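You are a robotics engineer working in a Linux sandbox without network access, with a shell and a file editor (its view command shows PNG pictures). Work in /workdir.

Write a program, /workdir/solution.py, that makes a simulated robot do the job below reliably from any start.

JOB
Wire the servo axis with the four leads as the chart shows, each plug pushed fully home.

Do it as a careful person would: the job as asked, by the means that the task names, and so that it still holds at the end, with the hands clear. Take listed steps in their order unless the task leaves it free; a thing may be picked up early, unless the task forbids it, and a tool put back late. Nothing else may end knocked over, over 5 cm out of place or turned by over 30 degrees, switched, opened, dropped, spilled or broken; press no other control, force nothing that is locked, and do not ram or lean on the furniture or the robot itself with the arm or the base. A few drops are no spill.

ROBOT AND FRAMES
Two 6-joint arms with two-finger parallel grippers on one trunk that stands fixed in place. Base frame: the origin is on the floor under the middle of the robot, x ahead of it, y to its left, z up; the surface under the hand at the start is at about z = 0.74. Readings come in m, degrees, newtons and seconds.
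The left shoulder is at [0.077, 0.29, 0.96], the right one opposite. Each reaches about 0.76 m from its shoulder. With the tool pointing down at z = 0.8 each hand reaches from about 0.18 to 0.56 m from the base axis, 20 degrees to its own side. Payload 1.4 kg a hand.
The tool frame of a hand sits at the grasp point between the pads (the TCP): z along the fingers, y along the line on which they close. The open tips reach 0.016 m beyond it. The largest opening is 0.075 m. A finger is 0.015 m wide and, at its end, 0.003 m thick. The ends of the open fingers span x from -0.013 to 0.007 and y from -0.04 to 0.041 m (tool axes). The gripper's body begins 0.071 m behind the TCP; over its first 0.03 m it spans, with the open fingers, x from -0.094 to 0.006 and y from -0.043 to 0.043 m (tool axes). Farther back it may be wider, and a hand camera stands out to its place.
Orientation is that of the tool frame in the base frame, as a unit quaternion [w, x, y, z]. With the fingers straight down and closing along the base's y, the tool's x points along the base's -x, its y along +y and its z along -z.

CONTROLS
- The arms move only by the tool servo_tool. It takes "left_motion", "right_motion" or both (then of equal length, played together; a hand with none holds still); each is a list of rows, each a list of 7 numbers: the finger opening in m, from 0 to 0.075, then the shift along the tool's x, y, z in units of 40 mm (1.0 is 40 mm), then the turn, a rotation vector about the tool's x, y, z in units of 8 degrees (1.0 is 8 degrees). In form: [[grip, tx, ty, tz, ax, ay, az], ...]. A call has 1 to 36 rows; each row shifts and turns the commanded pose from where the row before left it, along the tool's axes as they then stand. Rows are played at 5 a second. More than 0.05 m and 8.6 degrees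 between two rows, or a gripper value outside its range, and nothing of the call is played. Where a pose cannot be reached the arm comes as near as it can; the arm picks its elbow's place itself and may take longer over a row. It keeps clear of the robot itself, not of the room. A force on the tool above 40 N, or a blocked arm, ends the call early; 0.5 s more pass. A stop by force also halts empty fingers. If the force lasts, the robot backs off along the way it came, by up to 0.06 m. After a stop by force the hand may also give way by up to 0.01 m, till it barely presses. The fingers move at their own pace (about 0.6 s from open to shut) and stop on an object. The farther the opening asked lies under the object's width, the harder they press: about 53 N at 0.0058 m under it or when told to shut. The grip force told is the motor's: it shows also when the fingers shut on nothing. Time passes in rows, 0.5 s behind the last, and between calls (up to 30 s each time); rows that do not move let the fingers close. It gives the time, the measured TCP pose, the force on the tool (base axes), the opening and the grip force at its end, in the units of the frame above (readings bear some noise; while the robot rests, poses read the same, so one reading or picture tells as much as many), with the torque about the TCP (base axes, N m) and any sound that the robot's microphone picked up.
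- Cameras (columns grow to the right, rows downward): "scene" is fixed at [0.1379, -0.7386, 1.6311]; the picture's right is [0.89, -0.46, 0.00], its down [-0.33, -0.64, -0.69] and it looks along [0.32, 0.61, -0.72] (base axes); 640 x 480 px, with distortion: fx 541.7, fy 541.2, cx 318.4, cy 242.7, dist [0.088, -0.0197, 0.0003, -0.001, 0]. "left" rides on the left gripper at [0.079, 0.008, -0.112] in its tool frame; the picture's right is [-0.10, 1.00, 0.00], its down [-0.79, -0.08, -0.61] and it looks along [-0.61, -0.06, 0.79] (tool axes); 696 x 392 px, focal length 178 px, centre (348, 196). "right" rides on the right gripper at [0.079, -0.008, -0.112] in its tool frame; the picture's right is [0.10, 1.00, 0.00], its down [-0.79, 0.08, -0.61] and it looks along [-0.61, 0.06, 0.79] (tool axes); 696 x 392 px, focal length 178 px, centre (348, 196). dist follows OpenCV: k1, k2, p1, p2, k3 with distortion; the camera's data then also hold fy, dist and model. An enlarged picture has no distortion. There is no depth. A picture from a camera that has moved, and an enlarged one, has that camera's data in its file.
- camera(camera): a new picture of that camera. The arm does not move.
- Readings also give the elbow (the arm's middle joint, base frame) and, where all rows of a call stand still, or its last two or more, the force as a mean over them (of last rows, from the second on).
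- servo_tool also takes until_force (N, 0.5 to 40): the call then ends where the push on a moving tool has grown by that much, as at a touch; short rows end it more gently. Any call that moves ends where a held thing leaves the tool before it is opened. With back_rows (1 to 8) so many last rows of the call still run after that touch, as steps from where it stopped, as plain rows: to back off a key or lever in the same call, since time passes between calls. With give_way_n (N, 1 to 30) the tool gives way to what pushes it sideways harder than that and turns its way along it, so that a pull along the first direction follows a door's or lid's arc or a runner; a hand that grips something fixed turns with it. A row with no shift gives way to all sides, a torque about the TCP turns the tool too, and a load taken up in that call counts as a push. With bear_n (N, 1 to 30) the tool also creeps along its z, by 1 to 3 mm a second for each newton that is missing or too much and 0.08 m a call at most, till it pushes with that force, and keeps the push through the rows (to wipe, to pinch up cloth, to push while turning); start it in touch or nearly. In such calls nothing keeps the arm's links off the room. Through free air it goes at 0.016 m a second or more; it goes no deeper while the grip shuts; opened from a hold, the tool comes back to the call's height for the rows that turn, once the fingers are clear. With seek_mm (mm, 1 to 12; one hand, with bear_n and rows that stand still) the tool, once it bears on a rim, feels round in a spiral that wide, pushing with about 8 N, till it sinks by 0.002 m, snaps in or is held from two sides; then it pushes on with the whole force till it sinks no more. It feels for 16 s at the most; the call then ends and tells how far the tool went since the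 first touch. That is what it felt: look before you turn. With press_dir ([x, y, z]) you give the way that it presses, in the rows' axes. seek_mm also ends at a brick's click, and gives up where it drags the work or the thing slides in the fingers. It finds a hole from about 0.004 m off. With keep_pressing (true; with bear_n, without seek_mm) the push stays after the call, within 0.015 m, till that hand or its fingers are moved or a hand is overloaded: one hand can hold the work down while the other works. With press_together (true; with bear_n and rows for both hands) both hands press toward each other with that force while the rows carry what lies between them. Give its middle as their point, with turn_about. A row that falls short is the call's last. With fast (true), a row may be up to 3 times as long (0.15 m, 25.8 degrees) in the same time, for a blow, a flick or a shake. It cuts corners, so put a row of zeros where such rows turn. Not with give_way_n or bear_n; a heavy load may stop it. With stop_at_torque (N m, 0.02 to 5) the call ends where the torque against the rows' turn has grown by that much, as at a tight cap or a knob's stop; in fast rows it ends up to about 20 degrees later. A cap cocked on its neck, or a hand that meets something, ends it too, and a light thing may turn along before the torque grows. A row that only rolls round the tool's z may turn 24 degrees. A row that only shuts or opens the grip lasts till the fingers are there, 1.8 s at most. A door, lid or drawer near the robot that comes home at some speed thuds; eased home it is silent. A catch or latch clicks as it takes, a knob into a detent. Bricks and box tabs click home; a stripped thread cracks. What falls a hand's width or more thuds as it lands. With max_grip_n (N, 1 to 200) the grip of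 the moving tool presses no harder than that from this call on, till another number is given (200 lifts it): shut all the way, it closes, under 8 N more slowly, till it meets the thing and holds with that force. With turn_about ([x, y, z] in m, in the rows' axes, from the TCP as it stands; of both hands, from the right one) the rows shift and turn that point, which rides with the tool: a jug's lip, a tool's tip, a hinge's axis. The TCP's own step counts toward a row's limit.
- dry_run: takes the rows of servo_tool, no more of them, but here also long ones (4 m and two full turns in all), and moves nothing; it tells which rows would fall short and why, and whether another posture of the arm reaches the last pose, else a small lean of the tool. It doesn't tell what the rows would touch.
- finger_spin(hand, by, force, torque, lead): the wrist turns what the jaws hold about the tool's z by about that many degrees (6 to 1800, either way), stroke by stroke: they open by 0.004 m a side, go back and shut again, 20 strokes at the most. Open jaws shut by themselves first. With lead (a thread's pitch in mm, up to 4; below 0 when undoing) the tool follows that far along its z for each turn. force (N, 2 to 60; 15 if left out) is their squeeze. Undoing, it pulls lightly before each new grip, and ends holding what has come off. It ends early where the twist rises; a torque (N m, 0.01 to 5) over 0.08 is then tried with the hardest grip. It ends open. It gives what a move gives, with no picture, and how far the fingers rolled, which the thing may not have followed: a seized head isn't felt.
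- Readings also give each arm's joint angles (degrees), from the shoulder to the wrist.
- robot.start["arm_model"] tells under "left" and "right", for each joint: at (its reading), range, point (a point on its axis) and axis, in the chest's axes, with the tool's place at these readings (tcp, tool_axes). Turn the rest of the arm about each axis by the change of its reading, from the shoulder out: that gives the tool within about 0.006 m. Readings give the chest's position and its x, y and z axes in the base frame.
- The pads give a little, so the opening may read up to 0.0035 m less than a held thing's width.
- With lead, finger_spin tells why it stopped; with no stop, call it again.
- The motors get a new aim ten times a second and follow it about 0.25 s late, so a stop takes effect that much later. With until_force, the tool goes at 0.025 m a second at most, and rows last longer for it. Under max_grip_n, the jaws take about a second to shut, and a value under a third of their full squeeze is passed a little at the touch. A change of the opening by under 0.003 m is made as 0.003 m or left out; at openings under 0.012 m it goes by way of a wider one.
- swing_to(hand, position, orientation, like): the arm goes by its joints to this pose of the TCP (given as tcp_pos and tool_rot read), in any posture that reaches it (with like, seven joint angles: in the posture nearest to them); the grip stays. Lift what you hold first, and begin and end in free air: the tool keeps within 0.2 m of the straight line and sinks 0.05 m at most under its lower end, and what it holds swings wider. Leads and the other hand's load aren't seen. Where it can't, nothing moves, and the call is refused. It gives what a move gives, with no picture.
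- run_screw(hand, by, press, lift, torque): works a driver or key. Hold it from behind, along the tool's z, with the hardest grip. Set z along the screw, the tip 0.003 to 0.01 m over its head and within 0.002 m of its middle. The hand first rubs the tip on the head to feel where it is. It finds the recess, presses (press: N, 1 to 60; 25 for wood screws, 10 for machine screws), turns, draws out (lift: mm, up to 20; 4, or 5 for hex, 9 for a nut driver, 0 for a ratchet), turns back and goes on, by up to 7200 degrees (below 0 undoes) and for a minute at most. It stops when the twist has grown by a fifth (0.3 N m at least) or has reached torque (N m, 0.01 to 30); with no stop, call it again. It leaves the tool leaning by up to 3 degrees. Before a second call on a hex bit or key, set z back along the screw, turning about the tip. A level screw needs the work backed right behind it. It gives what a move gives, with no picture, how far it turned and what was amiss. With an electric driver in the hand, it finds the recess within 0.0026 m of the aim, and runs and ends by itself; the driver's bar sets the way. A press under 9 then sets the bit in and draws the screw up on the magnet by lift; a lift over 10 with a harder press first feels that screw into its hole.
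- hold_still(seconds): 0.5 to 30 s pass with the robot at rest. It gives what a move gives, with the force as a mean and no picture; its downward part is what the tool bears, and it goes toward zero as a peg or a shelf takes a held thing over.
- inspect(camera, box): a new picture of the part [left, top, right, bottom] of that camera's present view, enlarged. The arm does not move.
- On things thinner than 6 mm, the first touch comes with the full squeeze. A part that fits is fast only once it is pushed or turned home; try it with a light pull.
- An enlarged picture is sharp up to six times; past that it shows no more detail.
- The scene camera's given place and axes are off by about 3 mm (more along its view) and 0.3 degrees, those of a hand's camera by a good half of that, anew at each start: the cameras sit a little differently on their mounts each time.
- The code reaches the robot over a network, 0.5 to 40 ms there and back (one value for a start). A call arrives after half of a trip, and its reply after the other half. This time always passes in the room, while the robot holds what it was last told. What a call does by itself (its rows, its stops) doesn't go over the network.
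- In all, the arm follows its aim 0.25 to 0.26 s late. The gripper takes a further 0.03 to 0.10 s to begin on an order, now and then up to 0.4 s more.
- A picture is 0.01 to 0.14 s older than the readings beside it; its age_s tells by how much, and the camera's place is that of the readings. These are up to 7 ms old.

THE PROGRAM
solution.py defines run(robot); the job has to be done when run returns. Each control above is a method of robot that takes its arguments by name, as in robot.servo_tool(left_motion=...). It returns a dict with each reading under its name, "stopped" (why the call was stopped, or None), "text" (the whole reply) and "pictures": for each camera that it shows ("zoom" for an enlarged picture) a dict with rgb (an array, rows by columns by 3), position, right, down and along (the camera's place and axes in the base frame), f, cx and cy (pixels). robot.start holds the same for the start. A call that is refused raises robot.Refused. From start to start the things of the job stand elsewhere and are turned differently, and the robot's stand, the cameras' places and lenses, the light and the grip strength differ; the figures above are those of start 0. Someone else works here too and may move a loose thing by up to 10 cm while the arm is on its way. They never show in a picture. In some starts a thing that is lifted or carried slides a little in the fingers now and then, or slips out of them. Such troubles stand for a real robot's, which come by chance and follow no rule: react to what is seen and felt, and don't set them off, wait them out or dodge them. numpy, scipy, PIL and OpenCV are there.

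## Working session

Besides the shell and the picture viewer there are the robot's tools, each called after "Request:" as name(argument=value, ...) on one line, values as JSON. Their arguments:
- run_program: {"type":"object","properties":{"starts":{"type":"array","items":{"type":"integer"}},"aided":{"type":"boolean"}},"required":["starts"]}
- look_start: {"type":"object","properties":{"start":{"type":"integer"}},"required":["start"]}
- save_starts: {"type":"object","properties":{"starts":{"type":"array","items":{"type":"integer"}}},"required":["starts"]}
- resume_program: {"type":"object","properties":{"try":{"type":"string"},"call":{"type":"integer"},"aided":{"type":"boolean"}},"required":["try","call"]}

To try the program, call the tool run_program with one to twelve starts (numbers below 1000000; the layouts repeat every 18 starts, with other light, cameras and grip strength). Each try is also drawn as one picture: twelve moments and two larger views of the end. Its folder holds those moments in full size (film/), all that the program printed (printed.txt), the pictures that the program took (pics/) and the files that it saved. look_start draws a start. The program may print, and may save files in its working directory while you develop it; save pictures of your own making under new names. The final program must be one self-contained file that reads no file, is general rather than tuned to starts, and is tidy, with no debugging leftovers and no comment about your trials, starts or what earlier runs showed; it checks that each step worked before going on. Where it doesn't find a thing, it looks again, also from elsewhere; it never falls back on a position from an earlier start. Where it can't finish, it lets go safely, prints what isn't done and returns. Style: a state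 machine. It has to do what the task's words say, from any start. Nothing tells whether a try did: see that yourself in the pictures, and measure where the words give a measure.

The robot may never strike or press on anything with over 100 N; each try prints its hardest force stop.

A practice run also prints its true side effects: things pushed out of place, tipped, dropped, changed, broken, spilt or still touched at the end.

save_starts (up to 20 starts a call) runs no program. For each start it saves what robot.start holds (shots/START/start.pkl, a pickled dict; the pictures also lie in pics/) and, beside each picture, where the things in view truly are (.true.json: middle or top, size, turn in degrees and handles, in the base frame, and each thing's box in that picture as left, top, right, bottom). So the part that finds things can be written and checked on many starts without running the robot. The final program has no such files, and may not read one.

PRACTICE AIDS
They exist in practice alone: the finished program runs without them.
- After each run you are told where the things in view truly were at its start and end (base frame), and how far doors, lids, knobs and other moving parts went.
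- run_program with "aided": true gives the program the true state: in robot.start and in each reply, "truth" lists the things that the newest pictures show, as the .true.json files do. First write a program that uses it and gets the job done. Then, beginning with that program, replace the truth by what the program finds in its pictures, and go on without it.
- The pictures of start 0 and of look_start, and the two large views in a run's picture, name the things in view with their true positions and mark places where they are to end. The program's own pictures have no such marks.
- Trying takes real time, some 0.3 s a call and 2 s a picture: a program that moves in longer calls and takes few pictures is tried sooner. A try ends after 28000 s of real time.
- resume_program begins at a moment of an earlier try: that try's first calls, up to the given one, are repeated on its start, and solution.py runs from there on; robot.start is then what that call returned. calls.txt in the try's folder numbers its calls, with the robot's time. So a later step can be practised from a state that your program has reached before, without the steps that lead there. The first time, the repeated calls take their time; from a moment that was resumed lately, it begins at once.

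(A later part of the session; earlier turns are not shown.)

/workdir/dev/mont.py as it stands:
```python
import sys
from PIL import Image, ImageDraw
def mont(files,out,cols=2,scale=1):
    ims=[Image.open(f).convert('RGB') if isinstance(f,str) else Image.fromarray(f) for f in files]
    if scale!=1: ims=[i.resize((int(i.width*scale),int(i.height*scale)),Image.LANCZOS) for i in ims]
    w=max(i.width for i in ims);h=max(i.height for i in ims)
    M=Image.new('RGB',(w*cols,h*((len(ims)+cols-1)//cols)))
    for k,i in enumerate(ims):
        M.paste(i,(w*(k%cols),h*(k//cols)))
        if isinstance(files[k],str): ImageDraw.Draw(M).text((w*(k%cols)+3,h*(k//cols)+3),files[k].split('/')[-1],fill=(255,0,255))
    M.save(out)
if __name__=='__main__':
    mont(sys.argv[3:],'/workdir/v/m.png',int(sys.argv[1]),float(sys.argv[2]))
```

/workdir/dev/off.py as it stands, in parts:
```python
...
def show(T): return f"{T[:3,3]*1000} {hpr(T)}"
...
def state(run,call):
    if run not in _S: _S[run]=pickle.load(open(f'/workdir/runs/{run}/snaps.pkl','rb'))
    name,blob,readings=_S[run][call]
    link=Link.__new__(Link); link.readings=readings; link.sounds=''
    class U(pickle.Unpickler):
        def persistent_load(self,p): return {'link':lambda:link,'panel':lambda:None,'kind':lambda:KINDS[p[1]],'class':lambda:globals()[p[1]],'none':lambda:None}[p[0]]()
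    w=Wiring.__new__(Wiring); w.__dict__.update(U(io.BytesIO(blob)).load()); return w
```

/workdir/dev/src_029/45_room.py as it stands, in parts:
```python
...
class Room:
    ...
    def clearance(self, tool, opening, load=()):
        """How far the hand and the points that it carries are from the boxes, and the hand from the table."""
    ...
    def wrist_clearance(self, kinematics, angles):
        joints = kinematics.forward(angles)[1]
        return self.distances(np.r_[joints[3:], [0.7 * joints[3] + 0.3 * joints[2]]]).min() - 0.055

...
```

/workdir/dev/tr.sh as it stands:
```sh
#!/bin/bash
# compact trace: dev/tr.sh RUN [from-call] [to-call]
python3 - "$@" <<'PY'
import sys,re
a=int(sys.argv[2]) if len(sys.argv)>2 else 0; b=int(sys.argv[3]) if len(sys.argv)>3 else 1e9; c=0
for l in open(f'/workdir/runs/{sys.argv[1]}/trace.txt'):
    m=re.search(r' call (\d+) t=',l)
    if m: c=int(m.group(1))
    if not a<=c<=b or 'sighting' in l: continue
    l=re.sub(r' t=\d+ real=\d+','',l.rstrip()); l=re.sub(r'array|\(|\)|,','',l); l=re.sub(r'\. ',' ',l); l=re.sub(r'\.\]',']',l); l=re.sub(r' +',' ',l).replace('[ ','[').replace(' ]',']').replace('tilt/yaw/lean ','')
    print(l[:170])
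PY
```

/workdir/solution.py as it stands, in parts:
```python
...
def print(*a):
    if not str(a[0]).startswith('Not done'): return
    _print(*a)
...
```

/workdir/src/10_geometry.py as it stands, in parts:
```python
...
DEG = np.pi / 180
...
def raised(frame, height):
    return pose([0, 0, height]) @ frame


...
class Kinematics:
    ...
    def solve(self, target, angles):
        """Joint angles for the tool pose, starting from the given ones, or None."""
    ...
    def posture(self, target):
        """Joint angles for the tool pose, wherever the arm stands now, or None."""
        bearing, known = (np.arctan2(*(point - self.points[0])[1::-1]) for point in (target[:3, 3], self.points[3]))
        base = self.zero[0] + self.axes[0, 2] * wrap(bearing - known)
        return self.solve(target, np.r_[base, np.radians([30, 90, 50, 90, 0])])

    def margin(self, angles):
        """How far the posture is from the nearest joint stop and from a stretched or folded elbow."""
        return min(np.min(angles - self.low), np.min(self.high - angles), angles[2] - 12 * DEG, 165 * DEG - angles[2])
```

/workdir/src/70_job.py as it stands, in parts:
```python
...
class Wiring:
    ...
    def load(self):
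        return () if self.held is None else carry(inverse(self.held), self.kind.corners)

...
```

```bash
cd /workdir && dev/tr.sh 035_start44 255 400 | grep -v "^ mouth" | head -90; cat dev/off.py; sed -n 1,159p src/10_geometry.py
```

```text
FIND drive IN call 255
 plug 258 [429.6 109.6 745.6] [43.1 0.6 102.8] true [[424 119 749] -136.0 90]
 grasp 25 0 0 False 18 True true [[283 121 568] 68.0 5 [424 119 749] -136.0 90]
REACH drive IN call 258
 plug 260 [427.1 110.5 748.1] [42.3 -0 102.3] true [[424 119 749] -136.0 90]
GRIP drive IN call 264
 held 267 True tip [-13 -1.2 -4.6] [25 0 -0] w 0.0139 0.62
DRAW_OUT drive IN call 267
PUT_DOWN drive IN call 267
SHIFT_GRIP drive IN call 269
LET_GO drive IN call 269
FIND drive IN call 271
 plug 274 [449.3 303.8 749.8] [21.4 12.6 14.4] true [[441 314 752] -161.0 97]
 grasp 10 0 0 False 18 False true [[298 301 544] 71.0 3 [441 314 752] -161.0 97]
REACH drive IN call 274
 plug 276 [448.8 303 751.3] [20.3 6.6 -22.9] true [[441 314 752] -161.0 97]
 plug 278 [448.1 304 750.9] [20.3 6.4 -22.8] true [[441 314 752] -161.0 97]
GRIP drive IN call 282
 held 285 True tip [-19.5 -1 -0.7] [43 0 -0] w 0.0138 0.59
DRAW_OUT drive IN call 285
CARRY_OVER drive IN call 285
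ALIGN drive IN call 286
 held 287 True tip [-18.5 -1 -1.1] [43 0 -0] w 0.0138 0.61
ENTER drive IN call 288
PUSH drive IN call 292
 ! 297 None ['heard: snap']
RELEASE drive IN call 298
 after [276 -9 614] 73 10 [517 -36 785] -180 90
CHECK drive IN call 301
 proud 303 -0.5 0.79
CHOOSE drive IN call 303
FIND controller NET call 303
 SETBACK no plug to take hold of
 grasp 42 12 0 False 18 False true [[276 -9 614] 73.0 10 [517 -36 785] -180.0 90]
DRAG controller NET call 321
 SETBACK the fingers did not close on the cable
LET_GO controller NET call 328
FIND controller NET call 330
 SETBACK no plug to take hold of
 grasp 46 0 0 True 10 False true [[276 -9 614] 73.0 10 [517 -36 785] -180.0 90]
DRAG controller NET call 348
LET_GO controller NET call 354
FIND controller NET call 356
 plug 373 None true [[517 -36 785] -180.0 90]
 SETBACK no plug to take hold of
 grasp 10 0 0 True 18 False true [[261 39 634] 47.0 16 [517 -36 785] -180.0 90]
DRAG controller NET call 375
 SETBACK the fingers did not close on the cable
LET_GO controller NET call 380
FIND controller NET call 382
 SETBACK no plug to take hold of
 grasp 42 0 0 True 18 False true [[261 39 634] 47.0 15 [517 -36 785] -180.0 90]
DRAG controller NET call 400
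 SETBACK the fingers did not close on the cable
# offline access to a snapshot: w = state('028_start0', 110)
import pickle,glob,io,sys,time
for _f in sorted(glob.glob('/workdir/src/[1-7]*.py')): exec(compile(open(_f).read(),_f,'exec'))
np.set_printoptions(precision=1,suppress=True,linewidth=200)
def hpr(T): return np.array([heading_of(T),np.arcsin(np.clip(T[2,0],-1,1)),np.arctan2(T[2,1],T[2,2])])/DEG
def show(T): return f"{T[:3,3]*1000} {hpr(T)}"
_S={}; _PN=[]
def state(run,call):
    if run not in _S: _S[run]=pickle.load(open(f'/workdir/runs/{run}/snaps.pkl','rb'))
    name,blob,readings=_S[run][call]
    link=Link.__new__(Link); link.readings=readings; link.sounds=''
    class U(pickle.Unpickler):
        def persistent_load(self,p): return {'link':lambda:link,'panel':lambda:None,'kind':lambda:KINDS[p[1]],'class':lambda:globals()[p[1]],'none':lambda:None}[p[0]]()
    w=Wiring.__new__(Wiring); w.__dict__.update(U(io.BytesIO(blob)).load()); return w
import itertools
import math
from types import SimpleNamespace

import cv2
import numpy as np
from PIL import Image, ImageDraw, ImageFont
from scipy.optimize import least_squares
from scipy.spatial import ConvexHull
from scipy.spatial.distance import cdist
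from scipy.spatial.transform import Rotation

MM = 0.001
DEG = np.pi / 180
TABLE_Z = 0.74


# ---------------------------------------------------------------- geometry

def turn(vector):
    return cv2.Rodrigues(np.asarray(vector, float))[0]


def turn_vector(matrix):
    return Rotation.from_matrix(matrix[:3, :3]).as_rotvec()


def pose(place=(0, 0, 0), axes=np.eye(3)):
    result = np.eye(4)
    result[:3, :3], result[:3, 3] = axes, place
    return result


def inverse(frame):
    return pose(-frame[:3, :3].T @ frame[:3, 3], frame[:3, :3].T)


def rigid(frame):
    """The pose without the rounding errors that repeated products leave in its axes."""
    return pose(frame[:3, 3], turn(turn_vector(frame)))


def carry(frame, points):
    return np.asarray(points, float) @ frame[:3, :3].T + frame[:3, 3]


def level(heading, pitch=0.0, roll=0.0):
    """Axes with x along the heading, raised by pitch and rolled about itself."""
    return turn([0, 0, heading]) @ turn([0, -pitch, 0]) @ turn([roll, 0, 0])


def heading_of(frame):
    return np.arctan2(frame[1, 0], frame[0, 0])


def wrap(angle):
    return (angle + np.pi) % (2 * np.pi) - np.pi


def tool_axes(heading, tilt=0.0, lean=0.0):
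    """Fingers down, tilted toward the heading and leaning sideways; the camera is behind them."""
    return level(heading, 0, lean) @ turn([0, -tilt, 0]) @ np.diag([-1.0, 1.0, -1.0])


def gap(first, second):
    """Distance and angle between two poses."""
    return (np.linalg.norm(first[:3, 3] - second[:3, 3]),
            np.linalg.norm(turn_vector(first[:3, :3].T @ second[:3, :3])))


def blend(first, second, share):
    spin = turn_vector(first[:3, :3].T @ second[:3, :3])
    return pose(first[:3, 3] + share * (second[:3, 3] - first[:3, 3]), first[:3, :3] @ turn(share * spin))


def raised(frame, height):
    return pose([0, 0, height]) @ frame


def grid(*ranges):
    """Every combination of the ranges' values, one a row."""
    return np.stack(np.meshgrid(*ranges), -1).reshape(-1, len(ranges))


def line(origin, *waypoints, pace):
    """Poses along straight lines through the waypoints, at most pace metres apart."""
    poses = []
    for target in waypoints:
        distance, angle = gap(origin, target)
        count = max(1, int(np.ceil(max(distance / pace, angle / min(7.5 * DEG, 5 * pace)))))
        poses += [blend(origin, target, (i + 1) / count) for i in range(count)]
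        origin = target
    return poses


class Kinematics:
    """Forward and inverse kinematics of one arm. Joint angles are as the motors read them."""

    STIFFNESS = np.array([80, 80, 80, 10.5, 9, 10])

    def __init__(self, model, chest):
        self.used = [i for i, (low, high) in enumerate(model["range"]) if high > low]
        self.zero = np.radians(model["at"])[self.used]
        self.low, self.high = np.radians(model["range"])[self.used].T
        self.points = carry(chest, model["point"])[self.used]
        axes = np.array(model["axis"])[self.used] @ chest[:3, :3].T
        self.axes = axes / np.linalg.norm(axes, axis=1, keepdims=True)
        tool = Rotation.from_matrix(np.array(model["tool_axes"]).T).as_matrix()
        self.tool = chest @ pose(model["tcp"], tool)
        self.offsets, self.footing = np.zeros(len(self.used)), np.eye(4)

    def chain(self, angles, frame):
        points, axes = [], []
        for point, axis, change in zip(self.points, self.axes, angles - self.zero):
            points.append(frame[:3, :3] @ point + frame[:3, 3])
            axes.append(frame[:3, :3] @ axis)
            spin = turn(axis * change)
            frame = frame @ pose(point - spin @ point, spin)
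        return frame @ self.tool, np.array(points), np.array(axes)

    def forward(self, angles):
        """The tool's true pose, and each joint's point and axis."""
        return self.chain(angles + self.offsets, self.footing)

    def shift(self, angles, change):
        """The motion of the tool that goes with that change of the joints."""
        return self.forward(angles + change)[0] @ inverse(self.forward(angles)[0])

    def misreading(self, angles):
        """What turns a true pose of the tool into the one that the motors read."""
        return self.chain(angles, np.eye(4))[0] @ inverse(self.forward(angles)[0])

    def lead(self, angles, force, at):
        """How far the soft joints must be aimed ahead to press with that force at that point."""
        _, points, axes = self.forward(angles)
        return np.sum(axes * np.cross(at - points, force), axis=1) / self.STIFFNESS

    def solve(self, target, angles):
        """Joint angles for the tool pose, starting from the given ones, or None."""
        for _ in range(30):
            tool, points, axes = self.forward(angles)
            error = np.r_[target[:3, 3] - tool[:3, 3],
                          0.2 * cv2.Rodrigues(target[:3, :3] @ tool[:3, :3].T)[0].ravel()]
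            if np.linalg.norm(error) < 0.3 * MM:
                return angles
            jacobian = np.c_[np.cross(axes, tool[:3, 3] - points), 0.2 * axes].T
            step = np.linalg.solve(jacobian.T @ jacobian + 1e-4 * np.eye(len(angles)), jacobian.T @ error)
            angles = np.clip(angles + step * min(1.0, 0.4 / np.abs(step).max()), self.low, self.high)
        return None

    def posture(self, target):
        """Joint angles for the tool pose, wherever the arm stands now, or None."""
        bearing, known = (np.arctan2(*(point - self.points[0])[1::-1]) for point in (target[:3, 3], self.points[3]))
        base = self.zero[0] + self.axes[0, 2] * wrap(bearing - known)
        return self.solve(target, np.r_[base, np.radians([30, 90, 50, 90, 0])])

    def margin(self, angles):
        """How far the posture is from the nearest joint stop and from a stretched or folded elbow."""
        return min(np.min(angles - self.low), np.min(self.high - angles), angles[2] - 12 * DEG, 165 * DEG - angles[2])
```

```bash
cd /workdir/dev && cat > /tmp/a.py <<'E'
exec(open('/workdir/dev/off.py').read())
import pickle
S=pickle.load(open('/workdir/runs/035_start32/snaps.pkl','rb')); print([(k,v[0]) for k,v in S.items() if 505<k<530])
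for c in (516,518):
    w=state('035_start32',c); a=w.arm; k=a.kinematics
    print(show(a.aim), show(a.tool), 'post',a.posture/DEG,'ang',a.angles/DEG, 'margin',k.margin(a.posture)/DEG, k.low/DEG,k.high/DEG)
    for op in (a.span,0.013): print(op,w.room.clearance(a.aim,op)*1000, w.room.wrist_clearance(k,a.posture)*1000)
    for dz in (0.005,0.01,0.02,0.04,0.08):
        t=raised(a.aim,dz); an=k.solve(t,a.posture); print(dz, None if an is None else (an/DEG,k.margin(an)/DEG, w.room.wrist_clearance(k,an)*1000), w.room.clearance(t,a.span)*1000, k.posture(t) is not None)
E
python3 /tmp/a.py
```

```text
[(508, 'reach'), (511, 'grip'), (514, 'put_down'), (516, 'let_go'), (518, 'finish')]
[395.4 164.8 765.4] [-121.   -43.7  157.2] [394.8 164.4 772.4] [-121.2  -43.5  157.3] post [ 33.8  58.5  75.4  77.4 128.7 112.5] ang [ 33.9  57.4  75.7  78.  128.7 112.4] margin 5.491259114293569 [-148.  -88.    2.  -88.    2. -118.] [173. 118. 175.  88. 178. 118.]
0.021 15.586999602116942 17.526833761356254
0.013 15.586999602116942 17.526833761356254
0.005 (array([ 33.8,  57.9,  75.3,  78. , 128.7, 112.5]), np.float64(5.500322450291357), np.float64(21.44467250045285)) 17.30187449584042 True
0.01 (array([ 33.8,  57.2,  75.3,  78.7, 128.7, 112.5]), np.float64(5.51010632683245), np.float64(25.53979340049239)) 19.222333888807654 True
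0.02 (array([ 33.8,  56.1,  75. ,  80.1, 128.7, 112.5]), np.float64(5.525227709115805), np.float64(33.86378739642343)) 23.736796693688913 True
0.04 (array([ 33.7,  53.9,  74.3,  83.1, 128.8, 112.4]), np.float64(4.948167132919478), np.float64(51.495914596731645)) 35.502671899549085 True
0.08 None 58.84392466588964 False
[395.6 146.2 802. ] [-121.   -43.7  157.2] [394.7 149.2 799.6] [-121.9  -43.7  156.4] post [ 35.8  57.1  69.1  86.4 127.6 114.6] ang [ 35.6  57.   69.9  85.8 127.9 114.1] margin 1.6284454980529521 [-148.  -88.    2.  -88.    2. -118.] [173. 118. 175.  88. 178. 118.]
0.04 24.05926667264228 45.05501430169524
0.013 28.893840600860848 45.05501430169524
0.005 (array([ 35.8,  56.6,  68.8,  87.1, 127.6, 114.6]), np.float64(0.8655867468717925), np.float64(49.61763414705888)) 28.318861627936798 True
0.01 (array([ 35.8,  56.1,  68.6,  87.9, 127.6, 114.6]), np.float64(0.13359722423665307), np.float64(54.30318613278399)) 32.762742099969266 True
0.02 None 39.58161079189718 False
0.04 None 48.84517191891748 False
0.08 None 68.6001372765266 False
```

```bash
cd /workdir && dev/tr.sh 035_start44 201 256 | cut -c1-150 | awk '!/^ mouth/ || NR%5==0' | head -60; cat dev/t_wide.py; cat dev/t_show.py | head -40
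```

```text
FIND drive IN call 201
 plug 204 [539.4 381 744.3] [90.1 0.3 0.2] true [[529 392 747] 91.0 90]
 plug 205 [448.2 378.4 746.8] [89.7 -0 0.1] true [[439 390 747] 91.0 90]
 grasp 10 0 0 False 18 False true [[439 390 747] 91.0 90 [529 392 747] 91.0 90]
REACH drive IN call 205
 plug 207 [538.3 377.6 746.5] [89.6 0.1 -0.7] true [[529 392 747] 91.0 90]
GRIP drive IN call 208
 held 211 True tip [-14.1 -1.2 -4.7] [9 0 -0] w 0.0139 0.68
DRAW_OUT drive IN call 211
PUT_DOWN drive IN call 212
SHIFT_GRIP drive IN call 214
GRIP drive IN call 219
 held 222 True tip [-16.2 -1.2 -4.9] [49 0 -0] w 0.0141 0.52
DRAW_OUT drive IN call 222
CARRY_OVER drive IN call 222
ALIGN drive IN call 223
 held 224 True tip [-15.2 -1.2 -5.1] [49 0 -0] w 0.0141 0.52
ENTER drive IN call 225
 mouth 227 [-0.1 1 9.8] [-0.2 -0 0.7] F [-6.9 1.7 0.3] true [505 -35 794] -178 90
 mouth 237 [-0 0.2 -0] [-0.2 0.3 0.5] F [-6.4 0.6 -0.1] true [504 -36 785] 155 90
 mouth 247 [-0 0.4 -1.1] [-0.2 0.4 0.3] F [-6.9 0.7 0.6] true [504 -35 783] 122 90
 SETBACK the nose did not go in
BACK_OFF drive IN call 247
ALIGN drive IN call 250
 held 251 True tip [-14.4 -1.2 -5.3] [49 0 -0] w 0.0139 0.53
 SETBACK the plug has to be taken anew
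PUT_DOWN drive IN call 251
SHIFT_GRIP drive IN call 253
LET_GO drive IN call 253
FIND drive IN call 255
 plug 258 [429.6 109.6 745.6] [43.1 0.6 102.8] true [[424 119 749] -136.0 90]
 grasp 25 0 0 False 18 True true [[283 121 568] 68.0 5 [424 119 749] -136.0 90]
from lib import *
# usage: t_wide.py cols scale run:from:to ...   (wide lookout pictures only)
ims=[]
for a in sys.argv[3:]:
    r,lo,hi=a.split(':'); start,log=loadrun('/workdir/runs/'+r); base=pickle.load(open(f'/workdir/runs/{r}/log.pkl','rb')).get('base',0)
    for i,e in enumerate(log):
        c=i+1+base
        if int(lo)<=c<=int(hi) and 'pic' in e and e['args']['box'][2]-e['args']['box'][0]>500:
            s=float(sys.argv[2]); im=cv2.resize(view_of(e).rgb.clip(0,255).astype(np.uint8),None,fx=s,fy=s,interpolation=cv2.INTER_AREA); cv2.putText(im,r[-2:]+' '+str(c),(4,16),0,.5,(255,0,255),1); ims.append(im)
mont(ims[:12],'/workdir/v/m.png',int(sys.argv[1]))
from lib import *
# usage: t_show.py run cols scale call[:colour]...
d=sys.argv[1]; d=d if '/' in d else '/workdir/runs/'+d
start,log=loadrun(d); base=pickle.load(open(d+'/log.pkl','rb')).get('base',0); ims=[]
for a in sys.argv[4:]:
    e=log[int(a.split(':')[0])-1-base]; v=view_of(e); im=v.rgb.clip(0,255).astype(np.uint8).copy()
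    if e.get('plug') is not None and not a.endswith(':'): im=draw_plug(v,inverse(v.camera)@e['plug'],KINDS[e['notes']['colour']],im)
    s=float(sys.argv[3]); im=cv2.resize(im,None,fx=s,fy=s,interpolation=cv2.INTER_AREA)
    cv2.putText(im,a+' '+str(e['notes'].get('state')),(4,16),0,.5,(255,0,255),1); ims.append(im)
mont(ims,'/workdir/v/m.png',int(sys.argv[2]))
```

View /workdir/runs/035_start44/film.png

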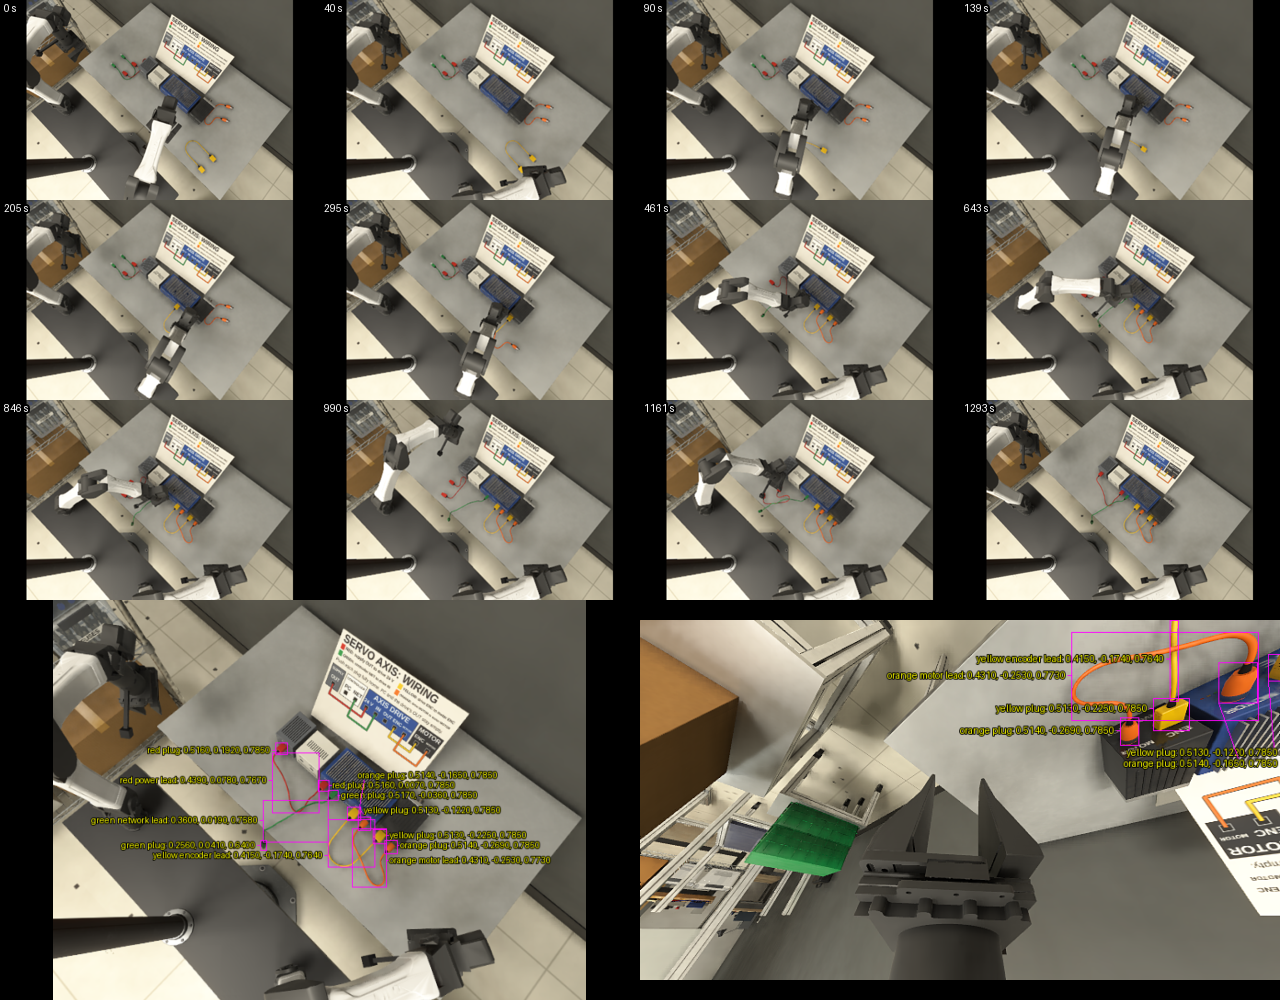

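```bash
cd /workdir/dev && cat > tp.py <<'E'
# truth of one colour's plugs over a range of calls: tp.py RUN colour from to
import pickle,sys,numpy as np
np.set_printoptions(precision=0,suppress=True,linewidth=200)
d=pickle.load(open(f'/workdir/runs/{sys.argv[1]}/log.pkl','rb')); base=d.get('base',0); last=None
for i,e in enumerate(d['log']):
    c=i+1+base
    if int(sys.argv[3])<=c<=int(sys.argv[4]) and 'truth' in e['out']:
        t=[(tuple(int(round(v*1000)) for v in x['centre']), round((x['yaw']+270)%360-180) if 'plug' in x['name'] else '', x.get('tilt') if 'plug' in x['name'] else '') for x in e['out']['truth'] if x['name'].startswith(sys.argv[2])]
        s=str(t).replace(', \'\'','').replace(',','').replace("'",'')
        if t and s!=last: print(c,e['notes'].get('state'),s)
        last=s
E
python3 tp.py 035_start44 green 201 260; python3 tp.py 035_start26 green 186 366 | cut -c1-130 | head -50
```

```text
201 choose [((476 289 743)) ((439 390 747) 91 90) ((529 392 747) 91 90)]
209 grip [((476 288 743)) ((439 390 747) 91 90) ((528 391 748) 91 90)]
210 grip [((475 289 751)) ((439 390 747) 91 90) ((526 391 777) 91 90)]
212 draw_out [((436 290 761)) ((434 378 747) 82 90) ((459 380 804) 45 89)]
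213 put_down [((359 144 748)) ((244 190 689) -18 37) ((417 84 779) 15 89)]
214 put_down [((359 144 744)) ((244 193 689) -19 38) ((419 81 753) 15 90)]
215 shift_grip [((354 152 743)) ((243 182 683) -4 35) ((417 80 748) -49 87)]
216 shift_grip [((354 152 743)) ((243 180 683) -3 35) ((417 82 748) -74 87)]
218 shift_grip [((354 152 743)) ((244 180 683) -3 35) ((417 82 748) -74 87)]
219 shift_grip [((354 152 743)) ((243 180 683) -3 35) ((417 82 748) -74 87)]
220 grip [((353 154 743)) ((244 178 683) 0 34) ((416 83 748) -80 87)]
221 grip [((353 154 752)) ((244 178 682) -5 33) ((415 84 782) -85 87)]
222 grip [((353 154 752)) ((245 178 682) -5 33) ((415 84 782) -85 87)]
223 carry_over [((373 56 753)) ((247 121 681) -55 30) ((481 -34 787) 61 90)]
225 align [((373 56 753)) ((247 121 681) -55 30) ((481 -34 787) 65 90)]
226 enter [((378 55 755)) ((247 120 682) -60 30) ((505 -35 794) -178 90)]
228 enter [((380 53 752)) ((246 115 683) -56 31) ((504 -37 785) 154 90)]
230 enter [((380 52 752)) ((246 111 683) -53 31) ((505 -36 785) 172 90)]
232 enter [((380 53 752)) ((245 109 683) -50 31) ((504 -35 785) 169 90)]
234 enter [((380 52 752)) ((246 109 683) -51 31) ((504 -36 784) 173 90)]
236 enter [((380 52 752)) ((245 108 683) -50 31) ((504 -36 785) 155 90)]
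238 enter [((380 52 752)) ((245 108 682) -49 31) ((505 -35 786) 174 90)]
240 enter [((380 52 752)) ((245 108 683) -50 31) ((504 -36 784) 148 90)]
242 enter [((380 52 751)) ((245 107 682) -47 31) ((504 -36 783) 172 90)]
244 enter [((380 51 753)) ((246 107 683) -52 31) ((505 -36 787) 122 90)]
246 enter [((380 52 751)) ((245 104 683) -46 31) ((504 -35 783) 122 90)]
248 back_off [((370 58 745)) ((244 94 682) -15 33) ((468 -36 754) -115 83)]
249 back_off [((370 58 745)) ((244 94 682) -14 33) ((468 -36 754) -115 83)]
250 back_off [((373 59 750)) ((244 94 682) -20 33) ((479 -29 779) -136 89)]
252 put_down [((330 144 730)) ((313 154 590) 91 6) ((436 85 775) -106 87)]
253 put_down [((330 143 724)) ((307 144 589) 92 2) ((437 85 750) -106 87)]
254 let_go [((322 131 720)) ((282 110 587) 72 13) ((435 94 749) -166 90)]
255 let_go [((314 127 711)) ((282 113 569) 68 7) ((424 119 749) -136 90)]
256 find [((315 128 710)) ((283 121 568) 68 5) ((424 119 749) -136 90)]
186 choose [((476 289 743)) ((439 390 747) 91 90) ((529 392 747) 91 90)]
195 grip [((476 289 743)) ((439 390 747) 91 90) ((528 392 748) 92 90)]
196 grip [((476 289 751)) ((439 390 747) 91 90) ((526 391 776) 92 90)]
198 draw_out [((437 289 761)) ((434 378 747) 82 90) ((460 379 805) 45 89)]
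199 put_down [((413 78 752)) ((327 105 747) 156 90) ((417 84 777) 15 89)]
200 put_down [((413 77 746)) ((327 105 748) 156 92) ((418 83 755) 15 90)]
201 shift_grip [((412 79 746)) ((325 104 748) 158 91) ((417 84 754) 15 83)]
202 shift_grip [((413 79 746)) ((325 104 747) 158 90) ((419 84 752) 17 78)]
203 shift_grip [((413 79 747)) ((325 104 747) 158 90) ((418 85 753) 19 80)]
204 shift_grip [((413 79 747)) ((325 104 747) 158 90) ((417 86 754) 20 82)]
205 shift_grip [((413 78 747)) ((325 104 747) 158 90) ((417 86 754) 20 83)]
206 grip [((413 78 747)) ((325 104 747) 157 90) ((418 83 755) 14 82)]
207 grip [((410 78 757)) ((325 104 747) 157 90) ((415 85 787) 14 82)]
209 carry_over [((428 6 762)) ((310 83 750) -158 79) ((479 -36 786) -2 88)]
211 align [((428 6 762)) ((310 82 749) -135 80) ((479 -36 786) -2 88)]
212 enter [((437 6 764)) ((310 82 749) -135 79) ((504 -39 798) -2 89)]
214 enter [((437 9 761)) ((311 84 751) 175 78) ((505 -37 784) -2 89)]
216 enter [((437 9 761)) ((312 84 751) 174 78) ((505 -38 784) -2 89)]
218 enter [((437 10 762)) ((312 85 751) 171 77) ((506 -35 786) -2 89)]
220 push [((438 10 761)) ((312 84 751) 171 77) ((509 -35 785) -2 89)]
222 push [((439 10 761)) ((312 85 751) 171 77) ((513 -35 785) -2 89)]
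224 push [((441 10 761)) ((312 84 751) 173 78) ((517 -35 785) -2 89)]
226 release [((441 10 761)) ((312 84 751) 172 78) ((517 -35 785) -2 88)]
227 release [((441 10 761)) ((312 84 751) 173 78) ((517 -36 785) -1 89)]
239 grip [((440 10 761)) ((312 84 751) 174 78) ((517 -36 785) -1 89)]
240 grip [((437 14 767)) ((309 86 780) 173 79) ((517 -36 785) -1 89)]
242 put_down [((460 12 768)) ((429 110 782) -122 89) ((517 -36 785) -1 89)]
243 put_down [((463 11 764)) ((429 110 761) -122 89) ((517 -36 785) -1 89)]
244 let_go [((466 15 767)) ((429 122 754) 162 62) ((517 -36 785) -1 89)]
245 let_go [((457 9 764)) ((344 88 751) -90 78) ((517 -36 785) -1 89)]
246 find [((456 3 764)) ((331 56 752) -69 76) ((517 -36 785) -1 89)]
257 grip [((456 3 764)) ((331 56 751) -71 76) ((517 -36 785) -1 89)]
258 grip [((451 7 768)) ((327 62 778) -68 78) ((517 -36 785) -1 89)]
260 put_down [((453 -16 764)) ((429 -7 782) -151 89) ((517 -36 785) 0 89)]
261 put_down [((453 -17 759)) ((430 -8 759) -151 89) ((517 -36 785) 0 89)]
262 let_go [((458 -17 763)) ((428 -5 757) -137 71) ((517 -36 785) 0 89)]
263 let_go [((460 -22 758)) ((368 -53 748) -36 90) ((517 -36 785) 0 89)]
274 grip [((458 -22 765)) ((366 -51 780) -36 90) ((517 -36 785) 0 89)]
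276 put_down [((476 20 770)) ((466 107 778) -140 90) ((517 -36 785) 0 89)]
277 put_down [((481 19 769)) ((468 107 752) -140 90) ((517 -36 785) 0 89)]
278 let_go [((478 16 768)) ((443 97 748) -130 90) ((517 -36 785) 0 89)]
286 grip [((486 16 771)) ((440 95 748) -101 89) ((517 -36 785) 0 89)]
287 grip [((484 17 776)) ((436 96 775) -101 89) ((517 -36 785) 0 89)]
289 put_down [((454 29 769)) ((413 111 777) -140 90) ((517 -36 785) 0 89)]
290 put_down [((453 28 766)) ((411 108 763) -140 89) ((517 -36 785) 0 89)]
291 shift_grip [((458 24 763)) ((406 102 748) -127 90) ((517 -36 785) 0 89)]
292 shift_grip [((454 23 762)) ((399 98 749) -129 95) ((517 -36 785) 0 89)]
293 shift_grip [((453 23 762)) ((397 96 749) -128 94) ((517 -36 785) 0 89)]
294 shift_grip [((450 22 762)) ((393 96 749) -129 94) ((517 -36 785) 0 89)]
295 shift_grip [((449 23 762)) ((391 96 749) -129 94) ((517 -36 785) 0 89)]
```

```bash
cd /workdir/dev && python3 - <<'E'
import pickle,numpy as np
np.set_printoptions(precision=0,suppress=True,linewidth=200)
d=pickle.load(open('/workdir/runs/035_start44/log.pkl','rb'))
print(d['panel'][:3,3]*1000)
for i,e in enumerate(d['log']):
    c=i+1
    if 303<c<560 and e['notes'].get('state')=='drag':
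        r=e['readings']; t=[(tuple(int(round(v*1000)) for v in x['centre'])) for x in e['out'].get('truth',[]) if x['name'].startswith('green')]
        if e['name']=='inspect' or r['left_grip_width']<0.008: print(c,e['name'],np.array(r['left_tcp_pos'])*1000,r['left_grip_width'],e['out'].get('stopped'),t)
E
python3 t_wide.py 3 0.6 035_start44:303:321
```

```text
[523. -93. 785.]
323 inspect [482. -66. 790.] 0.0128 None [(354, -12, 749), (276, -9, 614), (517, -36, 785)]
328 servo_tool [486. -71. 755.] 0.0 None [(354, -12, 749), (276, -9, 614), (517, -36, 785)]
350 inspect [290.   7. 796.] 0.023 None [(354, -12, 749), (276, -9, 614), (517, -36, 785)]
353 servo_tool [293.   4. 761.] 0.0026 None [(352, -10, 742), (280, 48, 620), (517, -36, 785)]
354 servo_tool [367.  67. 769.] 0.0024 None [(390, 33, 773), (242, 52, 714), (517, -36, 785)]
377 inspect [448. -51. 794.] 0.0235 None [(357, 11, 758), (261, 39, 634), (517, -36, 785)]
380 servo_tool [449. -50. 755.] 0.0 None [(357, 11, 758), (261, 39, 634), (517, -36, 785)]
402 inspect [284.  52. 797.] 0.023 None [(357, 11, 758), (261, 39, 634), (517, -36, 785)]
404 servo_tool [279.  48. 759.] 0.0 None [(357, 11, 758), (261, 39, 634), (517, -36, 785)]
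427 inspect [428. -41. 797.] 0.023 None [(357, 11, 758), (261, 39, 634), (517, -36, 785)]
450 inspect [300.  37. 797.] 0.023 None [(361, 14, 758), (262, 31, 637), (517, -35, 785)]
455 servo_tool [294.  36. 760.] 0.0027 None [(360, 12, 758), (270, 43, 634), (517, -35, 785)]
456 servo_tool [378.  87. 774.] 0.0027 None [(414, 47, 781), (269, 68, 741), (517, -35, 785)]
480 inspect [292.  72. 796.] 0.0228 None [(407, 54, 786), (267, 63, 729), (517, -35, 785)]
484 servo_tool [296.  74. 759.] 0.0015 None [(403, 55, 786), (267, 57, 730), (517, -35, 785)]
485 servo_tool [334.  85. 772.] 0.0014 None [(427, 60, 798), (305, 66, 749), (517, -35, 785)]
507 inspect [291.  74. 796.] 0.0235 None [(363, 30, 762), (254, 68, 650), (517, -35, 785)]
512 servo_tool [288.  73. 759.] 0.0026 None [(361, 28, 761), (266, 84, 646), (517, -35, 785)]
513 servo_tool [368. 104. 771.] 0.0026 None [(407, 45, 785), (270, 90, 742), (517, -36, 785)]
537 inspect [304.  98. 795.] 0.0226 None [(411, 57, 782), (267, 98, 734), (517, -36, 785)]
539 servo_tool [298.  98. 760.] 0.0029 None [(411, 57, 782), (267, 101, 734), (517, -36, 785)]
540 servo_tool [395. 112. 772.] 0.0027 None [(462, 56, 803), (363, 116, 749), (517, -36, 785)]
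```

View /workdir/v/m.png

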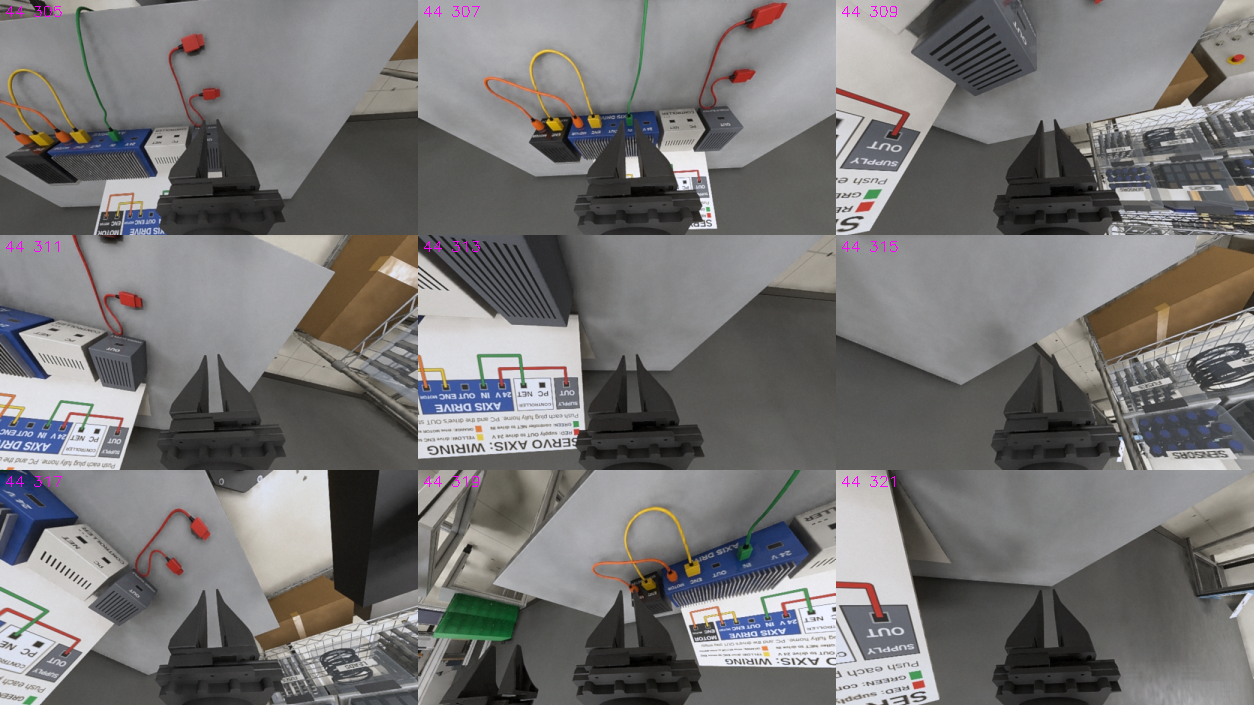

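```bash
cd /workdir/dev && cat > /tmp/a.py <<'E'
import sys; sys.path.insert(0,'/workdir/dev')
from lib import *
import json
ims=[]
for s,px in ((0,.475),(8,.525),(1,.475),(17,.525),(14,.475),(5,.475)):
    st=pickle.load(open(f'/workdir/shots/{s}/start.pkl','rb')); p=st['pictures']['scene']; im=np.ascontiguousarray(p['rgb']).copy()
    R=np.array([p['right'],p['down'],p['along']]); 
    for x,col in ((px-.23,(255,0,255)),(px-.2,(0,255,255))):
        P=np.array([[x,y,.74] for y in np.arange(-.7,.7,.02)]); c=(P-p['position'])@R.T; c=c[c[:,2]>.1]
        uv=cv2.projectPoints(c,np.zeros(3),np.zeros(3),np.array([[p['f'],0,p['cx']],[0,p['f'],p['cy']],[0,0,1.]]),np.array(p.get('dist',[0]*5),float))[0][:,0]
        for u in uv:
            if abs(u).max()<2000: cv2.circle(im,tuple(int(v) for v in u),1,col,-1)
    ims.append(cv2.resize(im,None,fx=.66,fy=.66))
mont(ims,'/workdir/v/m.png',3)
E
python3 /tmp/a.py
```

```text
(no output)
```

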